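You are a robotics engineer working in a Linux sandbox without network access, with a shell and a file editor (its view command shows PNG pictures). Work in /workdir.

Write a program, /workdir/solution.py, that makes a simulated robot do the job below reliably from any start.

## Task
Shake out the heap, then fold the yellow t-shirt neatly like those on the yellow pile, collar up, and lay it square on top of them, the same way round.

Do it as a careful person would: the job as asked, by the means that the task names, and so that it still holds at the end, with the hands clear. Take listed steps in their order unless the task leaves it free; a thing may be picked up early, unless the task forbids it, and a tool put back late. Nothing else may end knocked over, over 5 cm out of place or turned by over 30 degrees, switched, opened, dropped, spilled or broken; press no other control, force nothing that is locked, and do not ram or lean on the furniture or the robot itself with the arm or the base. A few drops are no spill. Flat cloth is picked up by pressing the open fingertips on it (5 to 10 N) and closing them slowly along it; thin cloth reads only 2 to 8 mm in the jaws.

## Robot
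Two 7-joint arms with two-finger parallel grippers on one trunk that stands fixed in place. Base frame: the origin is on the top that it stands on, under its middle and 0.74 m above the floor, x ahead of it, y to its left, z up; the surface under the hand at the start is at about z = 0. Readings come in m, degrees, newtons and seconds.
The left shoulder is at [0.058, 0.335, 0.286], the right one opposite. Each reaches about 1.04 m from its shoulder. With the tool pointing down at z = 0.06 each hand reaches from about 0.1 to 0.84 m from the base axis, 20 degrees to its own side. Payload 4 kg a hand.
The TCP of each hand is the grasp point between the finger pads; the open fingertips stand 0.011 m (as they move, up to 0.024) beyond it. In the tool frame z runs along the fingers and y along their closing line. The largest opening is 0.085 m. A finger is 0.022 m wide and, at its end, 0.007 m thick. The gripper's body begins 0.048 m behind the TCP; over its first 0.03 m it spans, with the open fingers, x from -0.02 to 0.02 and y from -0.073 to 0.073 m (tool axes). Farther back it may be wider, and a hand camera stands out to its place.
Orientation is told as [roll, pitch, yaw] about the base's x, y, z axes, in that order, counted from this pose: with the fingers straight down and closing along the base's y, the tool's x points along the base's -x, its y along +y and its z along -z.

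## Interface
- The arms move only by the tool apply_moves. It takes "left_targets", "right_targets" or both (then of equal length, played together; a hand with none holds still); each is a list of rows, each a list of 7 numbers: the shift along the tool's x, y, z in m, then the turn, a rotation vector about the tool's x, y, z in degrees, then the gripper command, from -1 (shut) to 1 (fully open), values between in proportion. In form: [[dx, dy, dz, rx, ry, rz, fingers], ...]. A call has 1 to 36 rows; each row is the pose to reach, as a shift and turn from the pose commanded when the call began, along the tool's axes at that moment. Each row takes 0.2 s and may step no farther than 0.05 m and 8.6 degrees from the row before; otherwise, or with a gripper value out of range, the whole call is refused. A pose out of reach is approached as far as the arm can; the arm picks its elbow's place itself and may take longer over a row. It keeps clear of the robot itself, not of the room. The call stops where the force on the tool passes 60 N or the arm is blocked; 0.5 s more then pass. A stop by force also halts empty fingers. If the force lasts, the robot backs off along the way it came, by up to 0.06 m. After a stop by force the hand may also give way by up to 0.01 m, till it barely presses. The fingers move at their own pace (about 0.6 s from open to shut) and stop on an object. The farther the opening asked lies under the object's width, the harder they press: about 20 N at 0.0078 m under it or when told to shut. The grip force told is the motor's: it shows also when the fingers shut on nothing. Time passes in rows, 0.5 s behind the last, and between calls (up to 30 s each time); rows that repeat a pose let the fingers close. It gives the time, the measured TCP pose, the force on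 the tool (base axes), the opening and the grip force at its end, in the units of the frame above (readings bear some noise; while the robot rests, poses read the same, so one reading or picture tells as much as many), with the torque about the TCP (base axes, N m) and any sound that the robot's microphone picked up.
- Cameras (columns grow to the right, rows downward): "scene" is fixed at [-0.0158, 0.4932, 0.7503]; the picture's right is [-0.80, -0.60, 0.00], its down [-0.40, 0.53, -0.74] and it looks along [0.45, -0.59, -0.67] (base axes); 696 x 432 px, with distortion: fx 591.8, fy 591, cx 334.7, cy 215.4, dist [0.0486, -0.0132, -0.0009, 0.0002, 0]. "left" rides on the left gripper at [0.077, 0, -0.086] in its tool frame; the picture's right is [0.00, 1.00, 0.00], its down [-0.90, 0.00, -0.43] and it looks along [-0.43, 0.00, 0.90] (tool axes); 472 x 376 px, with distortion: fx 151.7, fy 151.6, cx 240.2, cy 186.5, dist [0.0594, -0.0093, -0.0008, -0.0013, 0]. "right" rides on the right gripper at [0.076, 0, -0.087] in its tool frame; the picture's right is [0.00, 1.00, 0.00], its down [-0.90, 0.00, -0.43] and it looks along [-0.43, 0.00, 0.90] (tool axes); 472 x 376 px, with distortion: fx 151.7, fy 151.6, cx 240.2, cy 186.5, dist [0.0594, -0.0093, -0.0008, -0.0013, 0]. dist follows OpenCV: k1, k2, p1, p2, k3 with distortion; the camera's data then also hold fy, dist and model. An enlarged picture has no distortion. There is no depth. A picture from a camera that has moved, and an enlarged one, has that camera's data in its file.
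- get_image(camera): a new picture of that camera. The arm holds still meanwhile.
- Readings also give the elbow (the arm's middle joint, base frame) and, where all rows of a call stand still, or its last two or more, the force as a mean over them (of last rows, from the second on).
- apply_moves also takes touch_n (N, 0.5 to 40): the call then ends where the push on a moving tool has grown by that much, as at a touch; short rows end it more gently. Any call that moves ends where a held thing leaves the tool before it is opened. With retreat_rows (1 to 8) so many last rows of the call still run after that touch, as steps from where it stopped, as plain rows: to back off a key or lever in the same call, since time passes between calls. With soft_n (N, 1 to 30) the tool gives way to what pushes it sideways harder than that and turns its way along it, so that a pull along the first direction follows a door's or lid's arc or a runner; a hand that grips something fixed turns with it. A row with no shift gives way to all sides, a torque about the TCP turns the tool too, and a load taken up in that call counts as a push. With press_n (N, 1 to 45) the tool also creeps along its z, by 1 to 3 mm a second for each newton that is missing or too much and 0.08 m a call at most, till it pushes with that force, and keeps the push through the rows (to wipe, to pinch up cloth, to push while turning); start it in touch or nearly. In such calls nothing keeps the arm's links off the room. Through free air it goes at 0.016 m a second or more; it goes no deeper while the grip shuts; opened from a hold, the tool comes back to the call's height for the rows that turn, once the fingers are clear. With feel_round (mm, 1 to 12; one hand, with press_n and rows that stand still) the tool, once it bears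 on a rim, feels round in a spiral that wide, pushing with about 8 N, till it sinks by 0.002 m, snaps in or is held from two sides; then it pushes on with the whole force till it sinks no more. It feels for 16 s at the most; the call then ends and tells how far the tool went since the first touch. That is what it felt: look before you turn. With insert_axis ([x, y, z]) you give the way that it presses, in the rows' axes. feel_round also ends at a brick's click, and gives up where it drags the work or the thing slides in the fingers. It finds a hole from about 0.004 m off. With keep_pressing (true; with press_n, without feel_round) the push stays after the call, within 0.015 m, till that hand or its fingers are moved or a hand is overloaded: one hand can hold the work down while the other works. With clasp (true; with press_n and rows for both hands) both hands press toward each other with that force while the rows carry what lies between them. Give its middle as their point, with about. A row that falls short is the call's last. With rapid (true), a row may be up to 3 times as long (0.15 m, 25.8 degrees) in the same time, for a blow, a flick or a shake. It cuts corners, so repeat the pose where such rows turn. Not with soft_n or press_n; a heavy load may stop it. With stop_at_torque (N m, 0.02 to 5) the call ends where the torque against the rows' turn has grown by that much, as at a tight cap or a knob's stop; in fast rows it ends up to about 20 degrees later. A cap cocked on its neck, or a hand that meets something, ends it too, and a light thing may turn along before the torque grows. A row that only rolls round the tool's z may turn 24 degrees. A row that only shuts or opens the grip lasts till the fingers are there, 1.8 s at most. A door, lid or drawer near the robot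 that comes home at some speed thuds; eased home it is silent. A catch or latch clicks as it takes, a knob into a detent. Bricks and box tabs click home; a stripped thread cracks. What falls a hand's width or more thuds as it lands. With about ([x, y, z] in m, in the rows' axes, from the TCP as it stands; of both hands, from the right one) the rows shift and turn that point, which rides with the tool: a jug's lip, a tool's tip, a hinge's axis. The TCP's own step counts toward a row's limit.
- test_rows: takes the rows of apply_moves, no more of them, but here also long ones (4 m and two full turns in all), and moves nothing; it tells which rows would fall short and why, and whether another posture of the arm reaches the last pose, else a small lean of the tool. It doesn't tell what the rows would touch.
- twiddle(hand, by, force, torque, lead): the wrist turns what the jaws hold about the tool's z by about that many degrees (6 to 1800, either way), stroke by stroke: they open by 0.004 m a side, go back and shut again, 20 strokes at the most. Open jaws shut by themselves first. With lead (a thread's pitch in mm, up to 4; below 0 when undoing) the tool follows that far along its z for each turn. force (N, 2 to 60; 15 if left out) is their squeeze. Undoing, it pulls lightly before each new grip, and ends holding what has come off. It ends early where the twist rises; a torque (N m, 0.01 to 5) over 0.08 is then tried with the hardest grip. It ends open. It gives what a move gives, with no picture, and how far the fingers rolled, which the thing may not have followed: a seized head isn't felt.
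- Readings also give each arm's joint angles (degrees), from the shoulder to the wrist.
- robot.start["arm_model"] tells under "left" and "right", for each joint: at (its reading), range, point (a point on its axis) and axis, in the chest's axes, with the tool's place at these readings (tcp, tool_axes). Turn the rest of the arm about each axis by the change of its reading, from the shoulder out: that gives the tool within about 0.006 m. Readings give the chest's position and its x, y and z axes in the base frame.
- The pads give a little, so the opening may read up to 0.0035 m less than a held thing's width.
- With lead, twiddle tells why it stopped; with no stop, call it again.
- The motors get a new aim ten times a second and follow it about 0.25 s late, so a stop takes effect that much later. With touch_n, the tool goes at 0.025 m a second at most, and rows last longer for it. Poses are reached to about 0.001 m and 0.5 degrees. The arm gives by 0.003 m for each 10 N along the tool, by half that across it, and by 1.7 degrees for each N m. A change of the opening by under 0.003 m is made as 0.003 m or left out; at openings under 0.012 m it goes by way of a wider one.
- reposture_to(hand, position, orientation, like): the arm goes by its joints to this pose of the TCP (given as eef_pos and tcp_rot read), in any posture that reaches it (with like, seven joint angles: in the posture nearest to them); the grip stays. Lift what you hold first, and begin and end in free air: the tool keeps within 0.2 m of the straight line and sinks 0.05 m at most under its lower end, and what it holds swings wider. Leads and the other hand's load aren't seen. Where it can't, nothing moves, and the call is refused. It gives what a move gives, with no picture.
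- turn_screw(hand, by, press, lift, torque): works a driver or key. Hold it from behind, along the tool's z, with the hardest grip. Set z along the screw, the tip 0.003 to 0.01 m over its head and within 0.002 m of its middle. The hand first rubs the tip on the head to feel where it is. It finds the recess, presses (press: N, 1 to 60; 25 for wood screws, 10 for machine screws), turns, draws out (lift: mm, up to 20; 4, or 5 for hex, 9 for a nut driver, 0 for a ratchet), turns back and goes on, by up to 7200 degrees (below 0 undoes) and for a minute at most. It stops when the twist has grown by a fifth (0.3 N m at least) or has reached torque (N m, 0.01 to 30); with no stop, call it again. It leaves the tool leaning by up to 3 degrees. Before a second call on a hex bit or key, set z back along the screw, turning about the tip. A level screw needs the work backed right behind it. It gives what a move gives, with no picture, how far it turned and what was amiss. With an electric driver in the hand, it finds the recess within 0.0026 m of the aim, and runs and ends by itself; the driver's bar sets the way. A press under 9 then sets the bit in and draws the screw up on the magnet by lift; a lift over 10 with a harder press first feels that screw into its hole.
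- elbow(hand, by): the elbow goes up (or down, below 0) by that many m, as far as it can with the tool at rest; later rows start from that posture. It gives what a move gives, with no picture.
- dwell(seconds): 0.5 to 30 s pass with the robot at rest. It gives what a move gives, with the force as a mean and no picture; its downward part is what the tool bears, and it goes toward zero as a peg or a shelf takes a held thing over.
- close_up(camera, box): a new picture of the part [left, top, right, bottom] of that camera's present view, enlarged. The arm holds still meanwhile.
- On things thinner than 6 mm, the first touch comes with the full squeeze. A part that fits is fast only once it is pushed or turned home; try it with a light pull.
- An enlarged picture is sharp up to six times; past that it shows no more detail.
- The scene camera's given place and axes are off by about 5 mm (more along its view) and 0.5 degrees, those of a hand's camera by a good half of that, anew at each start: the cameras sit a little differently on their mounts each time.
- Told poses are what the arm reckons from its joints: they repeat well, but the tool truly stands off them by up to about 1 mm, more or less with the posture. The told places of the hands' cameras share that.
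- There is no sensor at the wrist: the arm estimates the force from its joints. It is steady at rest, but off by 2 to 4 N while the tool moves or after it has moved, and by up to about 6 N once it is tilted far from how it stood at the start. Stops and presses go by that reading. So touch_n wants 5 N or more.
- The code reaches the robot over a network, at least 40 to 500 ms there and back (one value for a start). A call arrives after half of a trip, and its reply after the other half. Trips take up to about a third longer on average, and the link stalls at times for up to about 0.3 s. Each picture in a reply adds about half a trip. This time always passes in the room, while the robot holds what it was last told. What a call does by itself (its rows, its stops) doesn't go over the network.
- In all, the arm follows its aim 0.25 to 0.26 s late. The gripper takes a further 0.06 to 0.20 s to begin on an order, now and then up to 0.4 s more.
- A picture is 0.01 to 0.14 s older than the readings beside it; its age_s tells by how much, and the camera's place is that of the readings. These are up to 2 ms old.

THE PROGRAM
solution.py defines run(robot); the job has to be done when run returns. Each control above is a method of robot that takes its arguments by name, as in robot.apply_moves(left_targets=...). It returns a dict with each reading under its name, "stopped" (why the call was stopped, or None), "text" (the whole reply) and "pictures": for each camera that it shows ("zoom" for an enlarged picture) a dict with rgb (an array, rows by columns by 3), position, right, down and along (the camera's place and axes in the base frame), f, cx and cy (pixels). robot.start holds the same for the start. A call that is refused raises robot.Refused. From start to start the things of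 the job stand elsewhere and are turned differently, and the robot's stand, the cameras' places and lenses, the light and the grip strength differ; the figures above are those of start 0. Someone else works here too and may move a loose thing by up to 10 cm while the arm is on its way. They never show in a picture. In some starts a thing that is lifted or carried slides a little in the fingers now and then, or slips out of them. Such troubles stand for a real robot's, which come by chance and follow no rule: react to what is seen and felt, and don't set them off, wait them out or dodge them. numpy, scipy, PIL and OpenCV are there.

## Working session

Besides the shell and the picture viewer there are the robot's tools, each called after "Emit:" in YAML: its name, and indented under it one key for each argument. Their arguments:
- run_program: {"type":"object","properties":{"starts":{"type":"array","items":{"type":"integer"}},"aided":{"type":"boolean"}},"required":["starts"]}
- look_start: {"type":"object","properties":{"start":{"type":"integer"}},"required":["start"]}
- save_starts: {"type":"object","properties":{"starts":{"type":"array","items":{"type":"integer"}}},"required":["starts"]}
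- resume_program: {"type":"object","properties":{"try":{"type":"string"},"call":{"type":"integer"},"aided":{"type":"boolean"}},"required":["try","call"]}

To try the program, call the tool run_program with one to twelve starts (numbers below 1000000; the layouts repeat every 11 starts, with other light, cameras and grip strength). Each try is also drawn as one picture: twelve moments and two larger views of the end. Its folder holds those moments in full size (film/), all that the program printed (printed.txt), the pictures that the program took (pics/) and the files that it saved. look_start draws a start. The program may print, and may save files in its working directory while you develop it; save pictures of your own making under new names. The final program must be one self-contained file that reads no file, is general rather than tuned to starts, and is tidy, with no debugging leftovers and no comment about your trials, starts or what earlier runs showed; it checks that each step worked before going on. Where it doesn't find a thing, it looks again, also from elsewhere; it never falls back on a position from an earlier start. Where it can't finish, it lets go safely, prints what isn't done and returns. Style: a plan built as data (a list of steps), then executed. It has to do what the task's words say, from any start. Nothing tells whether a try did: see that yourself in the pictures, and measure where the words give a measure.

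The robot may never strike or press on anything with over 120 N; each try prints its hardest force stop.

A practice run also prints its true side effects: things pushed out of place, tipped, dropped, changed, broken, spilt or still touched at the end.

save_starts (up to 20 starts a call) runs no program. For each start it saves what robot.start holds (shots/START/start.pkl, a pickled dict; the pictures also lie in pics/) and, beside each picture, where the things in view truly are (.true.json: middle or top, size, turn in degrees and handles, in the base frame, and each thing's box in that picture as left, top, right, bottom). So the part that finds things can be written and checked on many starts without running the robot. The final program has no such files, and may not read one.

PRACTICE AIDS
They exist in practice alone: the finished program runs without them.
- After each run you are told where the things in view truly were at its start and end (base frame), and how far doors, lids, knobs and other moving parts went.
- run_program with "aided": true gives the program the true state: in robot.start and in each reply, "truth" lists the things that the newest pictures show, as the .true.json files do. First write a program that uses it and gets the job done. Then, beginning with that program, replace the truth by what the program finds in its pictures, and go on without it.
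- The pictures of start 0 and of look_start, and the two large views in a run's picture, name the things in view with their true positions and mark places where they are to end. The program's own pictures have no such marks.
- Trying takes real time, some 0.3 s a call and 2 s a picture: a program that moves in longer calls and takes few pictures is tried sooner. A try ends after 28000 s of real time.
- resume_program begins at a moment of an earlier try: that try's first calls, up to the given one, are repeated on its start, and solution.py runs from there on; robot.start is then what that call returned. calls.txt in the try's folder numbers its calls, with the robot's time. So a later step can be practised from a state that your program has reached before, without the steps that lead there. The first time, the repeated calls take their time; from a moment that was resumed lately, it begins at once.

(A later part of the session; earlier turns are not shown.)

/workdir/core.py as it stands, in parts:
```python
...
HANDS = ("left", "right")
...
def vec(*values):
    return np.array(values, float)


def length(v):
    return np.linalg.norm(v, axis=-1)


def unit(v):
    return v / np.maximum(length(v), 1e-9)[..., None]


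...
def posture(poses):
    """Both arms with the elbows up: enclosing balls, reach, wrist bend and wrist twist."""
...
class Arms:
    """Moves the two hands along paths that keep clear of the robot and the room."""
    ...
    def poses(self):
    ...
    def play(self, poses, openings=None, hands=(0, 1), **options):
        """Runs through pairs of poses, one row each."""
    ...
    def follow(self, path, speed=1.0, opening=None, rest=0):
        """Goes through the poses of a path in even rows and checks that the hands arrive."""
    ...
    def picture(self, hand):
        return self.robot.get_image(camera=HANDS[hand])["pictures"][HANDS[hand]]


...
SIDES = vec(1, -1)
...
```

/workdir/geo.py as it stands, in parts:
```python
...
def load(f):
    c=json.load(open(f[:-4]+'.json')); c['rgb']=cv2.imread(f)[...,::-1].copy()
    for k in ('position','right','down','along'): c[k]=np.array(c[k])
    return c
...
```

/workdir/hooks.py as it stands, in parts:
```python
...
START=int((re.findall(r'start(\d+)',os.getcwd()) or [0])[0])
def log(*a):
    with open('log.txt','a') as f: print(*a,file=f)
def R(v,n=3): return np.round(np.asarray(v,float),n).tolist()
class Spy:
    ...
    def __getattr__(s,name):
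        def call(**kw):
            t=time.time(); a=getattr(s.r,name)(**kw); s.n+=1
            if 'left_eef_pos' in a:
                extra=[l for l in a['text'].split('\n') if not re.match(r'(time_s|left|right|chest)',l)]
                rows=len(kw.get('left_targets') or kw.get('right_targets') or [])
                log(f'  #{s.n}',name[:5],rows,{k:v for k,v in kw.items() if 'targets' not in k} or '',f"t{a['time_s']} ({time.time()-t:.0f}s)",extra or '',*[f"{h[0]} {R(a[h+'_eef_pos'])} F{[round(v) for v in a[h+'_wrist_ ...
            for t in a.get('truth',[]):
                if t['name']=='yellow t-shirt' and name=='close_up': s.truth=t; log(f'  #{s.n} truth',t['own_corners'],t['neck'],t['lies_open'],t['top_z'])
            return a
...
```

```bash
cd /workdir; cat > kin.py <<'E'
import pickle,numpy as np
from scipy.spatial.transform import Rotation as Rot
from core import *
M=pickle.load(open('/workdir/shots/0/start.pkl','rb'))['arm_model']; CH=vec(0,0,0.2859)
def fk(h,q):
    m=M[HANDS[h]]; R=np.eye(3); t=np.zeros(3); P=[];A=[]
    for j in range(7):
        p=R@vec(*m['point'][j])+t; a=R@unit(vec(*m['axis'][j])); P.append(p+CH); A.append(a)
        r=Rot.from_rotvec(a*np.radians(q[j]-m['at'][j])).as_matrix(); R=r@R; t=r@(t-p)+p
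    return R@vec(*m['tcp'])+t+CH,(R@np.array(m['tool_axes']).T).T,np.array(P),np.array(A)
def swivel(h,q):
    tcp,ax,P,A=fk(h,q); S=P[1];E=P[3];W=P[5]; out=unit(W-S); up=unit(vec(0,0,1)-out*out[2]); side=np.cross(up,out)
    return np.degrees(np.arctan2((E-S)@side,(E-S)@up)),length(W-S),np.degrees(np.arcsin(out[2]))
if __name__=='__main__':
    import re,sys
    for h in (0,1):
        tcp,ax,P,A=fk(h,[0]*7); print(tcp.round(3),ax.round(2).tolist()); print(P.round(3).tolist()); print(A.round(2).tolist())
    for d in sys.argv[1:]:
        print(d)
        for l in open(d+'/log.txt'):
            m=re.findall(r'[lr] (\[[^\]]*\]) F\S* w\S* J(\[[^\]]*\])',l)
            if m:
                o=l.split()[0]
                for h in (0,1):
                    q=eval(m[h][1]); s=swivel(h,q); o+=f' | {m[h][0]} sw{s[0]:4.0f} r{s[1]:.2f} el{s[2]:3.0f} J{m[h][1]}'
                print(o)
E
python3 kin.py runs/017_start51 | cut -c1-170 | awk 'NR<8 || (NR%1==0 && !/^#(3[2-9]|4[7-9])/)'
```

```text
[0.06  0.329 1.331] [[-1.0, 0.0, -0.0], [-0.0, -1.0, -0.0], [-0.0, -0.0, 1.0]]
[[0.06, 0.33, 0.158], [0.06, 0.335, 0.286], [0.06, 0.342, 0.496], [0.06, 0.335, 0.707], [0.06, 0.329, 0.915], [0.06, 0.329, 1.021], [0.06, 0.329, 1.189]]
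[[0.0, 0.0, -1.0], [0.0, 1.0, 0.0], [0.0, -0.0, 1.0], [0.0, 1.0, 0.0], [-0.0, 0.0, 1.0], [0.0, 1.0, -0.0], [-0.0, -0.0, 1.0]]
[ 0.06  -0.329  1.331] [[-1.0, 0.0, 0.0], [-0.0, -1.0, -0.0], [0.0, -0.0, 1.0]]
[[0.06, -0.33, 0.158], [0.06, -0.335, 0.286], [0.06, -0.342, 0.496], [0.06, -0.335, 0.707], [0.06, -0.329, 0.915], [0.06, -0.329, 1.021], [0.06, -0.329, 1.189]]
[[0.0, 0.0, 1.0], [0.0, 1.0, 0.0], [-0.0, 0.0, -1.0], [0.0, 1.0, 0.0], [-0.0, 0.0, -1.0], [0.0, 1.0, 0.0], [-0.0, 0.0, -1.0]]
runs/017_start51
#1 | [0.513,0.265,0.363] sw  18 r0.57 el 41 J[-8,21,-40,78,29,86,126] | [0.452,-0.074,0.364] sw -10 r0.61 el 40 J[24,22,-20,69,12,90,130]
#2 | [0.301,0.24,0.454] sw -10 r0.54 el 62 J[-20,-8,-33,85,-4,101,107] | [0.299,-0.24,0.453] sw   3 r0.54 el 62 J[10,-7,-9,86,-1,101,102]
#5 | [0.3,0.24,0.454] sw -11 r0.54 el 61 J[-31,-8,-40,85,-6,102,40] | [0.301,-0.24,0.454] sw   4 r0.55 el 62 J[3,-7,-14,85,-1,101,32]
#8 | [0.289,0.26,0.452] sw -61 r0.46 el 75 J[-42,-36,-22,104,-22,85,18] | [0.29,-0.26,0.452] sw  35 r0.46 el 75 J[-9,-30,-16,104,-5,79,-7]
#11 | [0.29,0.169,0.451] sw -77 r0.48 el 66 J[-47,-40,-36,99,-27,88,7] | [0.289,-0.17,0.451] sw  44 r0.48 el 67 J[-14,-27,-35,99,-6,79,-21]
#14 | [0.219,0.216,0.451] sw-101 r0.46 el 75 J[-36,-46,-19,104,-23,93,13] | [0.22,-0.215,0.452] sw  69 r0.46 el 75 J[-6,-38,-22,104,-7,86,-15]
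#17 | [0.322,0.275,0.343] sw -10 r0.46 el 53 J[-46,-7,-50,103,-5,82,11] | [0.251,-0.381,0.404] sw  -4 r0.47 el 65 J[-3,-16,8,102,2,95,11]
#20 | [0.249,0.379,0.404] sw -19 r0.47 el 66 J[-53,-19,-23,102,-7,95,30] | [0.195,-0.191,0.342] sw  17 r0.42 el 61 J[5,-18,-26,112,-8,85,-18]
#23 | [0.251,0.379,0.404] sw -18 r0.47 el 65 J[-53,-18,-24,101,-7,95,29] | [0.244,-0.181,0.065] sw -11 r0.29 el 18 J[22,26,-22,136,20,27,-21]
#24 | [0.251,0.379,0.404] sw -18 r0.47 el 65 J[-53,-18,-24,101,-7,95,29] | [0.244,-0.181,0.065] sw -11 r0.29 el 18 J[22,26,-22,136,20,27,-21]
#25 | [0.251,0.378,0.404] sw -19 r0.47 el 65 J[-53,-18,-25,101,-6,95,27] | [0.315,-0.076,0.474] sw -10 r0.61 el 54 J[17,10,-36,67,6,105,-6]
#26 | [0.251,0.378,0.404] sw -19 r0.47 el 65 J[-53,-18,-25,101,-6,95,27] | [0.315,-0.077,0.474] sw -10 r0.61 el 54 J[18,10,-35,67,6,105,-5]
#27 | [0.251,0.378,0.404] sw -19 r0.47 el 65 J[-53,-18,-25,101,-6,95,27] | [0.17,0.097,0.035] sw -28 r0.55 el  3 J[68,58,-33,84,42,76,-41]
#28 | [0.251,0.378,0.404] sw -19 r0.47 el 65 J[-53,-18,-25,101,-6,95,27] | [0.175,0.108,0.155] sw -28 r0.58 el 15 J[67,48,-36,77,36,89,-34]
#29 | [0.25,0.379,0.404] sw -18 r0.47 el 65 J[-53,-18,-24,101,-7,95,28] | [0.271,-0.144,0.473] sw   4 r0.57 el 60 J[6,-3,-32,78,-1,104,37]
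#41 | [0.164,0.095,0.031] sw -39 r0.31 el 10 J[-77,-46,-120,132,-56,46,65] | [0.384,-0.241,0.031] sw -10 r0.36 el  8 J[5,36,-15,124,23,25,-11]
#42 | [0.165,0.095,0.028] sw -39 r0.31 el  9 J[-77,-47,-121,132,-57,45,65] | [0.384,-0.24,0.026] sw -10 r0.35 el  8 J[5,36,-15,125,24,24,-11]
#43 | [0.252,0.116,0.401] sw -27 r0.52 el 55 J[-46,-15,-70,91,-15,94,24] | [0.449,-0.224,0.401] sw  -6 r0.59 el 47 J[3,13,-18,75,6,93,-4]
#44 | [0.247,0.124,0.401] sw -30 r0.51 el 56 J[-42,-17,-65,92,-15,95,26] | [0.454,-0.232,0.401] sw  -6 r0.59 el 46 J[2,14,-18,74,6,93,-3]
#45 | [0.242,0.132,0.401] sw -31 r0.50 el 57 J[-40,-18,-61,94,-15,95,28] | [0.459,-0.241,0.401] sw  -6 r0.59 el 46 J[1,14,-17,74,6,93,-1]
#46 | [0.237,0.141,0.401] sw -32 r0.50 el 58 J[-38,-19,-57,95,-16,95,29] | [0.465,-0.25,0.401] sw  -6 r0.59 el 46 J[0,14,-17,73,6,93,0]
#50 | [0.25,0.378,0.404] sw -10 r0.47 el 65 J[-38,-16,-15,101,-4,95,22] | [0.302,-0.069,0.475] sw  55 r0.62 el 55 J[-83,-28,-80,66,148,-116,-175]
#53 | [0.389,0.096,0.031] sw  22 r0.41 el  7 J[14,43,-32,114,40,35,-36] | [0.337,-0.302,0.031] sw  37 r0.32 el  9 J[-134,-46,-123,130,127,-42,-94]
#54 | [0.39,0.094,0.026] sw  21 r0.41 el  7 J[14,43,-31,114,40,34,-36] | [0.336,-0.302,0.027] sw  37 r0.32 el  8 J[-135,-46,-124,130,126,-41,-92]
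#55 | [0.251,0.114,0.4] sw  -6 r0.52 el 55 J[-10,-4,-53,91,-3,91,5] | [0.447,-0.222,0.401] sw  48 r0.59 el 46 J[-118,-30,-93,74,149,-103,-146]
#56 | [0.247,0.122,0.401] sw  -9 r0.51 el 56 J[-11,-6,-51,93,-4,91,8] | [0.453,-0.23,0.401] sw  49 r0.59 el 46 J[-121,-31,-93,73,149,-103,-145]
#57 | [0.247,0.122,0.4] sw  -9 r0.51 el 56 J[-12,-6,-52,93,-5,91,9] | [0.453,-0.23,0.401] sw  48 r0.59 el 46 J[-120,-30,-94,74,149,-102,-145]
#58 | [0.134,0.051,0.036] sw  27 r0.32 el 10 J[52,40,-42,130,56,40,-59] | [0.336,-0.3,0.036] sw  33 r0.29 el  9 J[-162,-43,-128,136,111,-54,-59]
#59 | [0.14,0.049,0.157] sw  26 r0.36 el 29 J[36,26,-61,122,34,57,-37] | [0.328,-0.301,0.158] sw  25 r0.33 el 31 J[-146,-22,-113,129,138,-61,-88]
#60 | [0.251,0.379,0.404] sw  -1 r0.47 el 65 J[-15,-16,0,102,0,94,15] | [0.314,-0.09,0.474] sw  54 r0.61 el 54 J[-84,-28,-79,68,150,-115,-144]
#63 | [0.344,0.203,0.223] sw   4 r0.40 el 38 J[4,8,-23,116,4,58,10] | [0.455,-0.091,0.252] sw 100 r0.54 el 31 J[-113,-70,-63,86,110,-117,-175]
#64 | [0.344,0.204,0.239] sw   4 r0.41 el 39 J[3,7,-23,114,3,60,11] | [0.455,-0.091,0.259] sw  99 r0.54 el 31 J[-113,-69,-63,85,110,-118,-176]
```

```bash
cd /workdir; python3 kin.py runs/017_start51 | grep -E '^#(4[6-9]|50)' | cut -c1-170; sed -n '/#46 /,/#50 /p' runs/017_start51/log.txt | cut -c1-60; python3 - <<'E'
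import re,glob
from kin import *
for d in sorted(glob.glob('runs/017_*')):
    last=None
    for l in open(d+'/log.txt'):
        m=re.findall(r'[lr] (\[[^\]]*\]) F\S* w\S* J(\[[^\]]*\])',l)
        if not m: continue
        cur=[(m[h][0],eval(m[h][1]),swivel(h,eval(m[h][1]))) for h in (0,1)]
        if last:
            for h in (0,1):
                a,b=last[h],cur[h]
                if a[1][5]*b[1][5]<0 or (abs(b[2][0])>45 and b[2][2]<58 and abs(a[2][0])<45): print(d[-2:],l.split()[0],l.split()[2],'lr'[h],a[0],f'sw{a[2][0]:.0f}',a[1],'->',b[0],f'sw{b[2][0]:.0f} r{b[2][1]:.2f}',b[1])
        last=cur
E
```

```text
#46 | [0.237,0.141,0.401] sw -32 r0.50 el 58 J[-38,-19,-57,95,-16,95,29] | [0.465,-0.25,0.401] sw  -6 r0.59 el 46 J[0,14,-17,73,6,93,0]
#47 | [0.238,0.142,0.401] sw -32 r0.50 el 58 J[-38,-19,-57,95,-16,96,30] | [0.464,-0.249,0.4] sw  -7 r0.59 el 46 J[0,14,-18,73,6,93,0]
#48 | [0.125,0.069,0.036] sw -34 r0.32 el 10 J[-66,-43,-126,130,-46,40,43] | [0.345,-0.324,0.033] sw -17 r0.29 el  2 J[-49,43,-23,136,130,-20,-80]
#49 | [0.13,0.066,0.156] sw -34 r0.36 el 29 J[-51,-30,-107,122,-26,58,28] | [0.334,-0.334,0.153] sw  -6 r0.31 el 25 J[-47,18,-15,132,144,-47,-98]
#50 | [0.25,0.378,0.404] sw -10 r0.47 el 65 J[-38,-16,-15,101,-4,95,22] | [0.302,-0.069,0.475] sw  55 r0.62 el 55 J[-83,-28,-80,66,148,-116,-175]
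  #46 apply 2  t114.9 (10s)  l [0.237,0.141,0.401] F[1,-3,-2
< stretch 0.452
  #47 apply 5 {'rapid': True} t116.9 (19s)  l [0.238,0.142,0
  strain 2.3 tall 168 at 9 of 12 [[0.2, 0.11, 0.07, 124.02, 
  #48 apply 28  t124.5 (62s)  l [0.125,0.069,0.036] F[-1,-1,
  #49 apply 8  t126.8 (13s)  l [0.13,0.066,0.156] F[0,-1,-2]
> look [0.35, -0.055] 0.290 0.005 P([0.376, 0.265],31) 
  #50 apply 10  t131.0 (4s)  l [0.25,0.378,0.404] F[0,-1,-1]
44 #47 22 r [0.539,-0.216,0.4] sw42 [-142, -34, -119, 55, -30, 105, 25] -> [0.436,-0.319,0.03] sw52 r0.29 [-176, -67, -120, 135, -95, 97, 128]
45 #39 21 r [0.305,0.122,0.52] sw-8 [56, 24, -11, 38, 6, 105, -2] -> [0.423,-0.064,0.033] sw-30 r0.33 [-9, 49, -40, 128, -22, -9, 39]
45 #40 8 r [0.423,-0.064,0.033] sw-30 [-9, 49, -40, 128, -22, -9, 39] -> [0.408,-0.073,0.152] sw-20 r0.34 [-13, 27, -43, 126, -25, 13, 33]
45 #51 8 r [0.389,-0.09,0.038] sw-40 [-22, 55, -50, 126, 51, 8, -19] -> [0.379,-0.104,0.153] sw-52 r0.35 [-38, 49, -77, 124, 38, 31, -15]
49 #28 8 r [0.398,0.178,0.032] sw-35 [60, 77, -34, 37, 56, 98, -27] -> [0.398,0.189,0.124] sw67 r0.71 [82, 76, 71, 31, -36, 103, 7]
49 #32 12 r [0.41,-0.118,0.454] sw26 [98, 14, 90, 78, -20, 91, 53] -> [0.545,0.054,0.031] sw55 r0.62 [63, 69, 62, 66, -58, 75, 32]
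49 #41 11 r [0.409,-0.116,0.454] sw26 [98, 14, 89, 77, -18, 91, 51] -> [0.496,-0.139,0.032] sw49 r0.47 [59, 58, 62, 102, -60, 60, 49]
49 #54 14 r [0.399,-0.086,0.473] sw39 [76, 24, 74, 59, -26, 111, 25] -> [0.657,-0.157,0.032] sw52 r0.62 [40, 68, 59, 67, -56, 72, 32]
49 #61 17 r [0.526,-0.211,0.4] sw42 [54, 30, 75, 68, -32, 98, 30] -> [0.643,-0.134,0.034] sw56 r0.69 [41, 77, 59, 41, -40, 92, 19]
49 #66 14 r [0.4,-0.086,0.474] sw39 [76, 24, 74, 59, -26, 111, 24] -> [0.644,-0.144,0.032] sw50 r0.61 [42, 67, 57, 69, -55, 71, 32]
49 #72 17 r [0.517,-0.194,0.399] sw41 [55, 30, 73, 68, -31, 98, 28] -> [0.634,-0.117,0.035] sw54 r0.69 [40, 76, 57, 40, -42, 93, 18]
49 #77 13 r [0.399,-0.085,0.473] sw35 [76, 22, 72, 60, -23, 110, 22] -> [0.632,-0.135,0.029] sw49 r0.61 [43, 66, 56, 70, -53, 70, 32]
49 #84 17 r [0.527,-0.215,0.398] sw40 [53, 29, 72, 68, -31, 96, 29] -> [0.644,-0.138,0.034] sw56 r0.69 [40, 77, 59, 41, -39, 91, 18]
49 #89 13 r [0.398,-0.086,0.472] sw35 [76, 22, 71, 60, -23, 110, 22] -> [0.647,-0.164,0.032] sw48 r0.61 [40, 66, 55, 69, -53, 70, 31]
49 #93 21 r [0.47,-0.034,0.518] sw42 [64, 28, 65, 42, -31, 109, 16] -> [0.397,0.175,0.032] sw58 r0.69 [84, 79, 61, 42, -31, 90, 5]
49 #98 11 r [0.41,-0.118,0.456] sw28 [98, 15, 91, 77, -21, 92, 54] -> [0.487,-0.162,0.032] sw49 r0.46 [59, 58, 63, 105, -61, 59, 52]
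49 #109 14 r [0.398,-0.085,0.473] sw42 [78, 25, 78, 60, -26, 111, 25] -> [0.65,-0.155,0.03] sw53 r0.62 [41, 68, 60, 68, -57, 73, 33]
49 #116 17 l [0.343,0.111,0.401] sw-35 [-87, -21, -95, 81, -21, 97, 29] -> [0.469,0.18,0.033] sw-46 r0.56 [-149, -65, -128, 82, -54, 92, 54]
49 #116 17 r [0.534,-0.224,0.398] sw45 [51, 32, 76, 67, -34, 99, 31] -> [0.649,-0.147,0.034] sw54 r0.69 [41, 76, 58, 43, -37, 88, 19]
49 #121 14 r [0.4,-0.084,0.472] sw36 [75, 23, 70, 59, -23, 110, 22] -> [0.662,-0.131,0.032] sw47 r0.62 [40, 66, 54, 66, -53, 69, 32]
49 #128 17 r [0.542,-0.232,0.4] sw41 [45, 31, 68, 62, -31, 100, 27] -> [0.653,-0.155,0.032] sw52 r0.68 [41, 75, 56, 46, -34, 85, 19]
50 #48 8 l [0.373,0.319,0.038] sw42 [-70, 58, -51, 134, 21, 12, 19] -> [0.359,0.325,0.152] sw48 r0.32 [-85, 46, -74, 130, 12, 33, 15]
51 #48 28 r [0.464,-0.249,0.4] sw-7 [0, 14, -18, 73, 6, 93, 0] -> [0.345,-0.324,0.033] sw-17 r0.29 [-49, 43, -23, 136, 130, -20, -80]
51 #50 10 r [0.334,-0.334,0.153] sw-6 [-47, 18, -15, 132, 144, -47, -98] -> [0.302,-0.069,0.475] sw55 r0.62 [-83, -28, -80, 66, 148, -116, -175]
51 #55 13 r [0.336,-0.302,0.027] sw37 [-135, -46, -124, 130, 126, -41, -92] -> [0.447,-0.222,0.401] sw48 r0.59 [-118, -30, -93, 74, 149, -103, -146]
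51 #60 12 r [0.328,-0.301,0.158] sw25 [-146, -22, -113, 129, 138, -61, -88] -> [0.314,-0.09,0.474] sw54 r0.61 [-84, -28, -79, 68, 150, -115, -144]
52 #25 17 l [0.224,-0.19,0.061] sw-43 [-83, -57, -127, 82, -48, 65, 37] -> [0.491,0.005,0.473] sw-51 r0.70 [-126, -36, -114, 37, -44, 112, 20]
52 #32 16 l [0.25,0.381,0.403] sw-41 [-88, -26, -38, 101, -15, 99, 48] -> [0.586,0.038,0.03] sw-58 r0.61 [-127, -70, -116, 69, -61, 75, 36]
54 #63 18 l [0.535,0.265,0.402] sw36 [-18, 32, -56, 58, 28, 102, -12] -> [0.431,0.364,0.034] sw31 r0.31 [-60, 49, -42, 133, 50, -1, -21]
54 #64 8 l [0.431,0.364,0.034] sw31 [-60, 49, -42, 133, 50, -1, -21] -> [0.418,0.367,0.153] sw48 r0.33 [-83, 44, -78, 129, 38, 28, -19]
54 #68 16 l [0.375,0.153,0.475] sw31 [-18, 19, -73, 66, 18, 108, -49] -> [0.555,0.022,0.031] sw50 r0.59 [7, 66, -56, 74, 56, 67, -34]
54 #74 8 l [0.438,0.37,0.033] sw33 [-61, 50, -43, 131, 54, 1, -26] -> [0.425,0.372,0.153] sw50 r0.33 [-83, 46, -79, 128, 40, 29, -22]
54 #80 14 l [0.426,0.372,0.027] sw33 [-38, 47, -46, 120, 57, 39, -53] -> [0.565,0.295,0.4] sw48 r0.66 [-22, 39, -66, 51, 37, 107, -22]
54 #85 8 l [0.474,0.404,0.032] sw42 [-67, 56, -52, 124, 56, 12, -28] -> [0.461,0.407,0.153] sw53 r0.37 [-82, 50, -77, 121, 41, 33, -23]
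54 #89 12 l [0.374,0.15,0.473] sw33 [-18, 20, -75, 66, 20, 108, -52] -> [0.612,0.164,0.031] sw50 r0.58 [-9, 66, -56, 76, 56, 66, -35]
54 #93 21 l [0.392,0.185,0.519] sw32 [-32, 17, -83, 62, 21, 108, -18] -> [0.527,0.369,0.034] sw51 r0.60 [-38, 72, -54, 70, 30, 82, -14]
```

```bash
cd /workdir
cp solution.py dev_main.py; cat > solution.py <<'E'
import sys; sys.path.insert(0,'/workdir')
from core import *
from hooks import log,R,START
import kin,pickle,traceback,re,time
def short(t): return [l for l in t.split('\n') if not re.match(r'(time_s|left_|right_|chest)',l)]
class Rec:
    def __init__(s,r): s.r=r; s.start=r.start; s.calls=[]; s.test=False
    def apply_moves(s,**kw):
        if s.test: log('  test',s.r.test_rows(**{k:v for k,v in kw.items() if 'targets' in k})['text'])
        a=s.r.apply_moves(**kw); s.calls.append((kw,{k:v for k,v in a.items() if k not in('pictures','truth')})); show('move %d'%len(kw.get('left_targets') or kw.get('right_targets')),a); return a
def show(n,a): log(n,a['time_s'],a['stopped'],short(a['text']),*[f"{R(a[h+'_eef_pos'])} {R(a[h+'_joint angles'],0)} sw{kin.swivel(k,a[h+'_joint angles'])[0]:.0f}" for k,h in enumerate(HANDS)])
def put(a,h,q):
    tcp,ax,_,_=kin.fk(h,q); rot=Rotation.from_matrix(ax.T*vec(-1,1,-1)).as_euler('xyz',degrees=True)
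    try:
        a.reading=a.robot.r.reposture_to(hand=HANDS[h],position=tcp.tolist(),orientation=rot.tolist(),like=list(map(float,q))); show(f'repost {q}',a.reading); a.robot.calls.append((None,{k:v for k,v in a.reading.items() if k!='pictures'}))
    except Exception as e: log('refused',q,e)
def to(a,goal,**kw):
    p=a.poses()
    for h,g in goal.items(): p[h]=[o if v is None else v for o,v in zip(p[h],list(g)+[None]*6)]
    try: a.follow([p],**kw)
    except Trouble as e: log('!!',e)
def run(robot):
    a=Arms(Rec(robot)); rng=np.random.default_rng(START); N=None
    try:
        to(a,{0:(.3,.3,.4),1:(.3,-.3,.4)})
        if START==0:
            a.robot.test=True
            put(a,0,[-20,-10,-20,95,-4,95,20]); put(a,1,[20,20,-30,70,10,95,0])
            to(a,{1:(.38,.19,.1,240,-10,-25)}); to(a,{1:(N,.25,.2)}); to(a,{1:(.3,-.2,.3,N,0,0)}); to(a,{1:(.3,-.2,.3,N,0,0)})
            for by in (.2,-.08): a.reading=robot.elbow(hand='right',by=by); show('elbow',a.reading)
            put(a,1,[-119,-40,-122,78,-34,80,23]); put(a,0,[58,4,-4,120,0,56,-9])
            to(a,{0:(.171,-.04,.13),1:(.536,-.054,.13)}); to(a,{0:(.1,-.04,.1)}); to(a,{0:(.3,.3,.4)})
            put(a,1,[20,20,-30,70,10,95,0]); put(a,1,[-83,-28,-80,66,148,-116,-170]); put(a,1,[20,20,-30,70,10,95,0])
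            to(a,{0:(.4,-.1,.2),1:(.4,.1,.2)}); to(a,{0:(.3,.3,.4),1:(.3,-.3,.4)})
            to(a,{0:(.3,.33,.1,180,0,0)}); to(a,{0:(.2,.33,.1,180,0,0)}); to(a,{0:(.3,.3,.6,180,0,0)}); to(a,{0:(.3,.3,.4,180,0,0)})
            log(robot.test_rows(left_targets=[[0,0,0.3,0,0,0,1],[0,0.3,0.3,0,0,100,1],[0,0.3,0,0,0,250,1],[0,0.3,0,0,0,350,1],[0,0,0,0,0,0,1]]))
        else:
            for k in range(45):
                p=a.poses()
                for h in (0,1):
                    while True:
                        g=p.copy(); g[h]+=rng.normal(size=6)*vec(.08,.08,.08,25,8,8)*(1 if k%3 else .3); b,r,bend,tw=posture(g)
                        if .2<g[h,0]<.6 and .1<g[h,1]*SIDES[h]<.55 and .12<g[h,2]<.48 and .3<r[h]<.68 and abs(tw[h])<160 and bend[h]<108 and length(g[h,4:])<35 and not (h==1 and g[h,1]<-.25 and g[h,2]<.33) and g[h,1]*SIDES[h]>.15: p=g; break
                try: a.follow([p])
                except Trouble as e: log('!!',e)
                if k%15==14: a.play([a.poses()]*10)
    except Exception: log(traceback.format_exc())
    pickle.dump(a.robot.calls,open('calls.pkl','wb'))
E
```

```text
(no output)
```

Emit:
run_program:
  starts: [0,4,5]

```text
start 0: the program ran to its end; ended at 104 s after 37 calls; force stops 0; side effects: none; picture: runs/018_start0/film.png
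truly, at the start (base frame, m): yellow t-shirt middle [0.273, -0.249, 0.03], its own corners (two of the hem, then the upper outer ends) [[0.254, -0.194, 0.002], [0.32, -0.184, 0.002], [0.353, -0.245, 0.002], [0.246, -0.274, 0.001]], the middle of its top edge [0.325, -0.247, 0.038], 21% lying open; folded yellow t-shirt middle [0.256, 0.16, 0.03], turned -82.0 degrees; steel collar middle [0.348, -0.42, 0.006], turned -94.0 degrees; folded yellow t-shirt middle [0.249, 0.167, 0.01], turned -85.0 degrees; moistener foot middle [0.238, -0.42, 0.008], turned -90.0 degrees
truly, at the end (base frame, m): yellow t-shirt middle [0.273, -0.249, 0.03], its own corners (two of the hem, then the upper outer ends) [[0.254, -0.194, 0.002], [0.32, -0.184, 0.002], [0.353, -0.245, 0.002], [0.246, -0.274, 0.001]], the middle of its top edge [0.325, -0.247, 0.038], 21% lying open; folded yellow t-shirt middle [0.256, 0.16, 0.03], turned -82.0 degrees; folded yellow t-shirt middle [0.249, 0.167, 0.01], turned -85.0 degrees; steel collar middle [0.348, -0.42, 0.006], turned -94.0 degrees; moistener foot middle [0.238, -0.42, 0.008], turned -90.0 degrees

start 4: the program ran to its end; ended at 76 s after 49 calls; force stops 0; side effects: none; picture: runs/018_start4/film.png
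truly, at the start (base frame, m): yellow t-shirt middle [0.287, -0.241, 0.035], its own corners (two of the hem, then the upper outer ends) [[0.309, -0.33, 0.015], [0.322, -0.246, 0.002], [0.359, -0.171, 0.001], [0.198, -0.28, 0.004]], the middle of its top edge [0.247, -0.155, 0.004], 22% lying open; steel collar middle [0.348, -0.42, 0.006], turned -94.0 degrees; folded yellow t-shirt middle [0.172, 0.154, 0.03], turned -87.0 degrees; moistener leaflet middle [0.571, -0.545, 0.133], turned -90.0 degrees; folded yellow t-shirt middle [0.166, 0.158, 0.01], turned -89.0 degrees; moistener foot middle [0.238, -0.42, 0.008], turned -90.0 degrees; felt wick middle [0.383, -0.55, 0.009], turned -90.0 degrees; white roller middle [0.306, -0.55, 0.022], turned 1.0 degrees; roller chock middle [0.308, -0.55, 0.006], turned -90.0 degrees
truly, at the end (base frame, m): yellow t-shirt middle [0.287, -0.241, 0.035], its own corners (two of the hem, then the upper outer ends) [[0.309, -0.33, 0.015], [0.322, -0.246, 0.002], [0.359, -0.171, 0.001], [0.198, -0.28, 0.004]], the middle of its top edge [0.247, -0.155, 0.004], 22% lying open; steel collar middle [0.348, -0.42, 0.006], turned -94.0 degrees; folded yellow t-shirt middle [0.172, 0.154, 0.03], turned -87.0 degrees; moistener foot middle [0.238, -0.42, 0.008], turned -90.0 degrees; moistener leaflet middle [0.571, -0.545, 0.133], turned -90.0 degrees; folded yellow t-shirt middle [0.166, 0.158, 0.01], turned -89.0 degrees

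start 5: the program ran to its end; ended at 86 s after 49 calls; force stops 0; side effects: none; picture: runs/018_start5/film.png
truly, at the start (base frame, m): yellow t-shirt middle [0.278, -0.239, 0.035], its own corners (two of the hem, then the upper outer ends) [[0.257, -0.15, 0.015], [0.244, -0.234, 0.002], [0.206, -0.309, 0.001], [0.368, -0.2, 0.004]], the middle of its top edge [0.319, -0.325, 0.004], 22% lying open; folded yellow t-shirt middle [0.232, 0.144, 0.03], turned -112.0 degrees; folded yellow t-shirt middle [0.224, 0.15, 0.01], turned -115.0 degrees
truly, at the end (base frame, m): yellow t-shirt middle [0.278, -0.239, 0.035], its own corners (two of the hem, then the upper outer ends) [[0.257, -0.15, 0.015], [0.244, -0.234, 0.002], [0.206, -0.309, 0.001], [0.368, -0.2, 0.004]], the middle of its top edge [0.319, -0.325, 0.004], 22% lying open; moistener leaflet middle [0.571, -0.545, 0.133], turned -90.0 degrees; steel collar middle [0.348, -0.42, 0.006], turned -94.0 degrees; felt wick middle [0.383, -0.55, 0.009], turned -90.0 degrees; white roller middle [0.306, -0.55, 0.022], turned 1.0 degrees; moistener foot middle [0.238, -0.42, 0.008], turned -90.0 degrees; roller chock middle [0.308, -0.55, 0.006], turned -90.0 degrees
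```

```bash
cd /workdir; cut -c1-420 runs/018_start0/log.txt | sed 's/\.0,/,/g; s/, /,/g'
```

```text
move 6 2.2 None ["left joints allow a turn about the tool's z of: [70,-350.0]","right joints allow a turn about the tool's z of: [360,0.0]"] [0.3,0.3,0.424] [-87,23,-124,93,19,100,144.0] sw37 [0.3,-0.3,0.425] [-4,-10,-8,93,-1,96,176.0] sw3
repost [-20,-10,-20,95,-4,95,20] 9.2 None [] [0.298,0.299,0.414] [-21,-10,-20,95,-4,95,20.0] sw-8 [0.3,-0.3,0.424] [-4,-10,-8,93,-1,96,175.0] sw3
repost [20,20,-30,70,10,95,0] 18.7 None [] [0.298,0.299,0.414] [-21,-10,-20,95,-4,95,20.0] sw-8 [0.391,-0.061,0.388] [22,20,-27,70,9,95,1.0] sw-12
  test right hand would fall short: row 8,9 (row 8: joint 6 at its end (1 is at the shoulder); short by 0.011 m and 1.0 degrees; no clear posture reaches the last pose from here; it does with the tool turned by [28,6,-8.0] degrees about the base axes)
move 9 21.4 None ['right hand out of reach,approached as far as the arm can: row 8 (row 8: joint 6 at its end (1 is at the shoulder); short by 0.011 m and 1.0 degrees)',"left joints allow a turn about the tool's z of: [160,-250.0]","right joints allow a turn about the tool's z of: [170,-180.0]"] [0.298,0.299,0.414] [-21,-10,-20,95,-4,95,20.0] sw-8 [0.385,0.164,0.159] [57,72,-14,
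!! a hand fell short
  test right hand would fall short: row 1,2,3 (row 1: joint 6 at its end (1 is at the shoulder); short by 0.037 m and 0.0 degrees; no clear posture reaches the last pose from here)
move 3 22.4 None ['right hand out of reach,approached as far as the arm can: row 1 (row 1: joint 6 at its end (1 is at the shoulder); short by 0.037 m and 0.0 degrees)',"left joints allow a turn about the tool's z of: [160,-250.0]","right joints allow a turn about the tool's z of: [180,-180.0]"] [0.298,0.299,0.414] [-21,-10,-20,95,-4,95,20.0] sw-8 [0.385,0.165,0.16] [57,72,-14,
!! a hand fell short
  test every row is in reach
move 10 25.5 None ["left joints allow a turn about the tool's z of: [160,-250.0]","right joints allow a turn about the tool's z of: [210,-140.0]"] [0.298,0.3,0.414] [-21,-10,-20,95,-4,95,20.0] sw-8 [0.301,-0.2,0.324] [17,-4,-10,108,-1,76,32.0] sw1
  test every row is in reach
move 1 26.4 None ["left joints allow a turn about the tool's z of: [160,-250.0]","right joints allow a turn about the tool's z of: [210,-140.0]"] [0.298,0.3,0.414] [-21,-10,-20,95,-4,95,20.0] sw-8 [0.3,-0.2,0.324] [18,-4,-10,107,-1,77,31.0] sw1
elbow 27.2 None ['right hand out of reach,approached as far as the arm can: row 1'] [0.298,0.3,0.414] [-21,-10,-20,95,-4,95,20.0] sw-8 [0.3,-0.2,0.324] [18,-4,-10,107,-1,77,31.0] sw1
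elbow 31.6 None [] [0.298,0.3,0.414] [-21,-10,-20,95,-4,95,20.0] sw-8 [0.3,-0.2,0.324] [-81,-36,-61,106,-31,93,82.0] sw59
repost [-119,-40,-122,78,-34,80,23] 35.2 None [] [0.298,0.3,0.414] [-21,-10,-20,95,-4,95,20.0] sw-8 [0.488,-0.055,0.237] [-118,-41,-119,78,-36,81,24.0] sw41
repost [58,4,-4,120,0,56,-9] 39.4 None [] [0.194,0.074,0.22] [52,4,-10,120,0,56,-10.0] sw1 [0.488,-0.055,0.237] [-118,-41,-119,78,-36,81,24.0] sw41
  test left hand would fall short: row 3 (row 3: the arm would meet the other arm; short by 0.033 m and 0.0 degrees; another posture of the arm reaches the last pose)
move 4 41.2 None ['left hand out of reach,approached as far as the arm can: row 3 (row 3: the arm would meet the other arm; short by 0.033 m and 0.0 degrees)',"left joints allow a turn about the tool's z of: [270,-170.0]","right joints allow a turn about the tool's z of: [20,-170.0]"] [0.182,0.017,0.187] [61,13,-8,116,2,51,-18.0] sw3 [0.524,-0.054,0.174] [-126,-46,-129,77,-3
!! a hand fell short
  test every row is in reach
move 3 43.3 None ["left joints allow a turn about the tool's z of: [270,-190.0]","right joints allow a turn about the tool's z of: [160,-170.0]"] [0.101,-0.04,0.124] [76,24,-10,116,6,41,-36.0] sw5 [0.524,-0.054,0.175] [-126,-46,-129,77,-36,74,24.0] sw37
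  test every row is in reach
move 12 47.1 None ["left joints allow a turn about the tool's z of: [190,-220.0]","right joints allow a turn about the tool's z of: [220,-170.0]"] [0.3,0.299,0.424] [42,-12,27,94,5,97,37.0] sw10 [0.524,-0.054,0.174] [-126,-46,-129,77,-36,74,24.0] sw37
repost [20,20,-30,70,10,95,0] 54.3 None [] [0.301,0.299,0.424] [42,-12,27,94,5,97,37.0] sw10 [0.391,-0.06,0.388] [20,20,-30,70,10,95,0.0] sw-14
repost [-83,-28,-80,66,148,-116,-170] 67.9 None [] [0.301,0.299,0.424] [42,-12,27,94,5,97,37.0] sw10 [0.301,-0.069,0.479] [-84,-30,-76,66,145,-118,-167.0] sw60
repost [20,20,-30,70,10,95,0] 89.3 None [] [0.301,0.299,0.424] [42,-12,27,94,5,97,37.0] sw10 [0.391,-0.06,0.388] [20,20,-30,70,10,95,-0.0] sw-14
  test left hand would fall short: row 6 (row 6: the arm would meet the other arm; short by 0.022 m and 0.0 degrees; no clear posture reaches the last pose from here; it does with the tool turned by [18,-24,0.0] degrees about the base axes)
right hand would fall short: row 6 (row 6: the arm would meet the other arm; short by 0.012 m and 0.0 degrees; another posture of the arm reaches the last pose)
move 11 91.1 stopped in row 7 (left hand): the arm was blocked (hand on the other arm); the commanded pose is now the measured one ['left hand out of reach,approached as far as the arm can: row 6 (row 6: the arm would meet the other arm; short by 0.022 m and 0.0 degrees)','right hand out of reach,approached as far as the arm can: row 6 (row 6: the arm would meet the other arm; short by 0.012 m and 0.0 degrees)',"
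!! a move was stopped: stopped in row 7 (left hand): the arm was blocked (hand on the other arm); the commanded pose is now the measured one
  test every row is in reach
move 8 94.1 None ["left joints allow a turn about the tool's z of: [190,-220.0]","right joints allow a turn about the tool's z of: [220,-140.0]",'stops so far: 1'] [0.301,0.3,0.425] [38,-11,24,94,4,97,38.0] sw8 [0.301,-0.298,0.427] [-5,-8,-12,91,1,98,41.0] sw4
  test every row is in reach
move 8 97.3 None ["left joints allow a turn about the tool's z of: [280,-280.0]","right joints allow a turn about the tool's z of: [220,-140.0]",'stops so far: 1'] [0.3,0.33,0.125] [25,10,29,138,-9,33,11.0] sw-6 [0.301,-0.298,0.427] [-5,-8,-12,91,1,98,41.0] sw4
  test left hand would fall short: row 2,3 (row 2: joint 4 at its end (1 is at the shoulder); short by 0.02 m and 0.0 degrees; no clear posture reaches the last pose from here; it does with the tool turned by [-11,11,0.0] degrees about the base axes)
move 3 99.8 None ['left hand out of reach,approached as far as the arm can: row 2 (row 2: joint 4 at its end (1 is at the shoulder); short by 0.02 m and 0.0 degrees)',"left joints allow a turn about the tool's z of: [180,-170.0]","right joints allow a turn about the tool's z of: [220,-140.0]",'stops so far: 1'] [0.252,0.331,0.124] [-3,5,-3,145,0,30,0.0] sw1 [0.301,-0.298,0.427] [-5,
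!! a hand fell short
  test left hand would fall short: row 11,12 (row 11: joint 6 at its end (1 is at the shoulder); short by 0.042 m and 0.0 degrees; no clear posture reaches the last pose from here; it does with the tool turned by [21,-21,0.0] degrees about the base axes)
move 12 103.0 None ['left hand out of reach,approached as far as the arm can: row 11 (row 11: joint 6 at its end (1 is at the shoulder); short by 0.042 m and 0.0 degrees)',"left joints allow a turn about the tool's z of: [180,-170.0]","right joints allow a turn about the tool's z of: [220,-140.0]",'stops so far: 1'] [0.292,0.305,0.541] [7,-6,1,69,0,117,-6.0] sw-0 [0.301,-0.298,0.427] [
!! a hand fell short
  test every row is in reach
move 3 104.2 None ["left joints allow a turn about the tool's z of: [190,-170.0]","right joints allow a turn about the tool's z of: [220,-140.0]",'stops so far: 1'] [0.299,0.3,0.424] [6,-10,-0,94,0,96,-7.0] sw-1 [0.301,-0.298,0.427] [-5,-8,-12,91,1,98,41.0] sw4
{'stopped': None,'text': 'left hand would fall short: row 4,5 (row 4: joint 6,7 at its end (1 is at the shoulder); short by 0.001 m and 75.0 degrees; another posture of the arm reaches the last pose)','left hand would fall short': 'row 4,5 (row 4: joint 6,7 at its end (1 is at the shoulder); short by 0.001 m and 75.0 degrees; another posture of the arm reaches the last pose)','pictures': {}}
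```

```bash
cd /workdir; sed -i "s/r'(time_s|left|right|chest)'/r'(time_s|left_|right_|chest|left joints|right joints|stops so)'/" hooks.py; cat > t_ik.py <<'E'
import pickle,sys
from kin import *
def jac(h,q):
    tcp,ax,P,A=fk(h,q); return tcp,ax,np.r_[np.cross(A,tcp-P).T,A.T]
def sim(h,q,rows,W=np.ones(7),sub=2):
    q=np.array(q,float); p0,A0,_=jac(h,q); last=np.zeros(6); qs=[q.copy()]
    for r in rows:
        for k in range(1,sub+1):
            x=last+(np.array(r[:6])-last)*k/sub; p=p0+x[:3]@A0; A=Rot.from_rotvec(x[3:],degrees=True).as_matrix().T@A0
            for it in range(2):
                t,ax,J=jac(h,q); e=np.r_[p-t,Rot.from_matrix(A.T@ax).as_rotvec()]
                q+=np.degrees(W*(J.T@np.linalg.solve(J*W@J.T+1e-5*np.eye(6),e)))
        last=np.array(r[:6]); qs.append(q.copy())
    return q,np.array(qs)
D=[]
for s in (4,5):
    calls=pickle.load(open(f'runs/018_start{s}/calls.pkl','rb'))
    for (k0,a0),(kw,a) in zip(calls,calls[1:]):
        for h,n in enumerate(HANDS):
            if 'out of reach' in a['text']: continue
            q0=a0[n+'_joint angles']; q1=np.array(a[n+'_joint angles']); rows=kw[n+'_targets']; q,qs=sim(h,q0,rows)
            J=jac(h,q1)[2]; nv=np.linalg.svd(J)[2][-1]; nv*=np.sign(nv[2])
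            D.append((s,h,len(rows),np.array(q0),q1,(q1-q)@nv,nv,q))
for d in D:
    if d[0]==4 and d[1]==1: print(d[2],d[4].round().astype(int).tolist(),'dq',(d[4]-d[3]).round().astype(int).tolist(),'null %.1f'%d[5],d[6].round(2).tolist(),'sw %.0f'%swivel(d[1],d[4])[0])
pickle.dump(D,open('tmp/D.pkl','wb'))
E
python3 t_ik.py | sed 's/, /,/g'
```

```text
3 [-98,23,-140,101,18,93,128] dq [-7,2,-15,9,1,-6,-19] null 1.4 [0.76,0.2,0.27,-0.01,0.24,0.13,-0.48] sw -31
3 [-95,8,-138,87,10,97,128] dq [2,-15,2,-14,-9,4,0] null -0.9 [0.78,0.07,0.58,-0.01,0.12,0.02,-0.19] sw -8
3 [-97,11,-137,101,7,82,122] dq [-2,3,1,14,-2,-15,-7] null -0.1 [0.78,0.11,0.53,-0.01,0.17,0.02,-0.27] sw -11
1 [-98,10,-136,99,6,85,120] dq [0,-1,1,-2,-1,2,-2] null 0.5 [0.78,0.1,0.54,-0.01,0.16,0.01,-0.25] sw -10
4 [-107,27,-145,124,13,61,98] dq [-10,17,-9,25,6,-23,-21] null -0.6 [0.68,0.17,0.26,-0.01,0.36,0.07,-0.55] sw -29
5 [-113,25,-136,116,-2,71,84] dq [-6,-2,9,-8,-15,9,-14] null 0.5 [0.69,0.23,0.23,-0.01,0.35,-0.05,-0.54] sw -32
1 [-109,24,-132,110,-2,74,90] dq [4,-1,4,-6,0,4,6] null -0.3 [0.69,0.26,0.21,-0.0,0.36,-0.05,-0.54] sw -32
5 [-123,-13,-100,76,-39,101,113] dq [-14,-36,33,-34,-36,27,23] null 3.3 [0.28,-0.29,0.75,-0.0,-0.35,0.26,0.3] sw 23
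4 [-115,23,-124,96,0,75,113] dq [9,36,-24,20,39,-26,0] null -1.3 [0.61,0.31,0.06,-0.0,0.48,-0.02,-0.55] sw -36
2 [-106,17,-106,88,-4,81,115] dq [8,-6,18,-8,-4,6,2] null 0.9 [-0.46,-0.39,0.15,-0.0,-0.53,0.06,0.58] sw -28
4 [-118,15,-137,93,-2,83,87] dq [-12,-2,-31,5,2,3,-28] null -0.4 [0.78,0.15,0.42,-0.01,0.26,-0.03,-0.35] sw -18
8 [-131,14,-125,86,-13,94,59] dq [-13,-1,12,-7,-11,11,-28] null 1.0 [0.78,0.22,0.33,-0.01,0.28,-0.11,-0.39] sw -20
2 [-132,5,-115,80,-14,102,58] dq [0,-9,10,-6,-1,8,-1] null 2.1 [0.78,0.1,0.57,-0.01,0.12,-0.05,-0.19] sw -6
6 [-141,29,-144,107,-12,90,33] dq [-10,24,-29,26,2,-12,-25] null -1.9 [0.73,0.21,0.18,-0.0,0.26,-0.15,-0.54] sw -40
4 [-138,38,-143,117,-5,79,48] dq [4,9,1,11,7,-11,14] null -0.1 [0.64,0.25,0.03,-0.0,0.32,-0.09,-0.64] sw -59
10 [-138,38,-143,117,-5,79,48] dq [0,0,0,0,0,0,0] null 0.1 [0.64,0.25,0.03,-0.0,0.32,-0.09,-0.64] sw -58
2 [-136,40,-137,120,-1,78,52] dq [1,2,6,2,3,-1,4] null 0.4 [-0.59,-0.3,0.03,-0.0,-0.32,0.06,0.67] sw -63
4 [-102,36,-107,97,7,86,71] dq [34,-5,30,-22,8,8,20] null -0.9 [-0.27,-0.44,0.36,-0.0,-0.44,-0.05,0.64] sw -55
4 [-96,51,-106,86,25,96,99] dq [6,16,1,-12,18,10,28] null -0.3 [-0.18,-0.41,0.51,-0.0,-0.43,-0.23,0.54] sw -77
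3 [-102,44,-111,90,16,92,88] dq [-6,-7,-5,4,-9,-4,-11] null -0.0 [-0.27,-0.42,0.43,-0.0,-0.44,-0.15,0.6] sw -71
8 [-66,43,-71,60,17,101,48] dq [36,-1,40,-30,1,9,-40] null 0.9 [0.12,-0.28,0.71,0.01,-0.5,-0.11,0.38] sw -52
5 [-86,27,-76,72,6,82,36] dq [-21,-16,-5,13,-12,-19,-13] null 1.2 [0.14,-0.31,0.66,0.0,-0.52,-0.03,0.42] sw -39
2 [-91,31,-80,72,6,82,42] dq [-5,5,-4,0,0,0,6] null -2.1 [0.09,-0.32,0.63,0.0,-0.54,-0.03,0.44] sw -45
4 [-136,25,-132,95,11,77,40] dq [-45,-6,-52,22,5,-6,-2] null 8.8 [0.65,0.27,0.09,-0.0,0.46,0.08,-0.53] sw -40
5 [-148,46,-142,109,26,78,47] dq [-13,22,-10,14,14,2,8] null 0.0 [-0.55,-0.27,0.14,-0.0,-0.41,-0.25,0.62] sw -83
2 [-145,42,-138,102,27,81,48] dq [3,-5,3,-7,1,2,1] null -0.6 [-0.55,-0.29,0.13,-0.0,-0.43,-0.25,0.59] sw -75
4 [-142,28,-157,108,23,76,42] dq [3,-14,-19,6,-4,-5,-6] null -0.4 [0.74,0.1,0.26,-0.01,0.33,0.17,-0.48] sw -26
4 [-136,37,-158,105,29,93,64] dq [6,9,-1,-3,6,17,21] null 0.0 [0.72,0.13,0.06,-0.0,0.27,0.27,-0.56] sw -58
2 [-136,39,-152,106,32,93,67] dq [1,2,6,1,3,0,3] null 0.1 [-0.69,-0.19,0.0,0.0,-0.28,-0.3,0.57] sw -69
2 [-138,51,-151,117,38,85,65] dq [-3,12,1,11,7,-8,-2] null -0.8 [-0.61,-0.21,0.14,-0.0,-0.27,-0.4,0.58] sw -97
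7 [-117,40,-145,122,52,77,86] dq [21,-11,6,4,13,-8,21] null -0.5 [0.65,0.24,0.02,-0.0,0.27,0.49,-0.45] sw -62
10 [-117,40,-145,122,52,77,86] dq [0,0,0,0,0,0,0] null 0.1 [0.65,0.24,0.02,-0.0,0.27,0.49,-0.45] sw -62
2 [-121,39,-151,121,46,80,78] dq [-4,-2,-6,-1,-6,3,-8] null 0.7 [0.69,0.19,0.07,-0.0,0.25,0.43,-0.48] sw -56
4 [-122,20,-145,102,36,76,65] dq [-1,-19,6,-19,-9,-4,-13] null -0.9 [0.76,0.15,0.35,-0.01,0.31,0.23,-0.36] sw -23
6 [-129,16,-171,113,30,75,4] dq [-7,-5,-26,12,-7,-1,-61] null -0.2 [0.78,-0.0,0.53,-0.01,0.17,0.12,-0.26] sw -0
3 [-117,16,-155,106,28,87,12] dq [12,0,17,-7,-2,12,8] null 17.1 [0.79,0.07,0.49,-0.01,0.16,0.13,-0.29] sw -10
7 [-98,11,-156,93,22,102,45] dq [19,-5,-1,-13,-6,15,33] null 6.9 [0.79,0.04,0.56,-0.01,0.1,0.07,-0.21] sw -6
4 [-95,18,-150,107,22,87,64] dq [3,7,6,14,1,-16,19] null -0.8 [0.79,0.11,0.44,-0.01,0.19,0.12,-0.35] sw -16
2 [-95,12,-142,106,23,84,69] dq [0,-6,8,-1,1,-2,5] null 1.5 [0.78,0.1,0.53,-0.01,0.15,0.09,-0.26] sw -11
6 [-111,-10,-127,84,15,97,71] dq [-16,-22,15,-22,-8,13,2] null -1.5 [0.57,-0.13,0.77,-0.01,-0.16,-0.04,0.19] sw 14
9 [-104,-22,-122,81,4,95,32] dq [7,-12,5,-3,-10,-2,-40] null 1.2 [0.4,-0.23,0.76,-0.01,-0.3,-0.01,0.35] sw 26
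2 [-108,-26,-124,75,4,99,33] dq [-4,-4,-2,-6,-1,4,2] null -1.5 [0.36,-0.22,0.77,-0.01,-0.32,-0.0,0.36] sw 29
5 [-137,-33,-132,74,-10,82,61] dq [-28,-7,-8,-1,-14,-18,27] null -0.3 [0.34,-0.2,0.73,-0.01,-0.43,0.08,0.35] sw 29
7 [-140,-44,-132,70,-20,86,47] dq [-3,-11,1,-4,-10,5,-14] null 2.0 [0.28,-0.21,0.71,-0.01,-0.47,0.15,0.35] sw 35
2 [-142,-50,-136,62,-18,89,51] dq [-2,-6,-4,-8,2,3,4] null -1.4 [0.26,-0.18,0.72,-0.01,-0.51,0.13,0.33] sw 35
9 [-130,-47,-125,75,-21,85,21] dq [12,3,11,14,-3,-4,-30] null 0.1 [0.26,-0.25,0.69,-0.01,-0.47,0.17,0.39] sw 41
3 [-128,-38,-123,79,-24,89,20] dq [2,10,2,4,-4,4,-1] null 1.1 [0.29,-0.26,0.71,-0.01,-0.41,0.19,0.37] sw 37
10 [-128,-38,-123,79,-24,89,20] dq [0,0,0,0,0,0,0] null -0.1 [0.29,-0.26,0.71,-0.01,-0.41,0.19,0.37] sw 37
```

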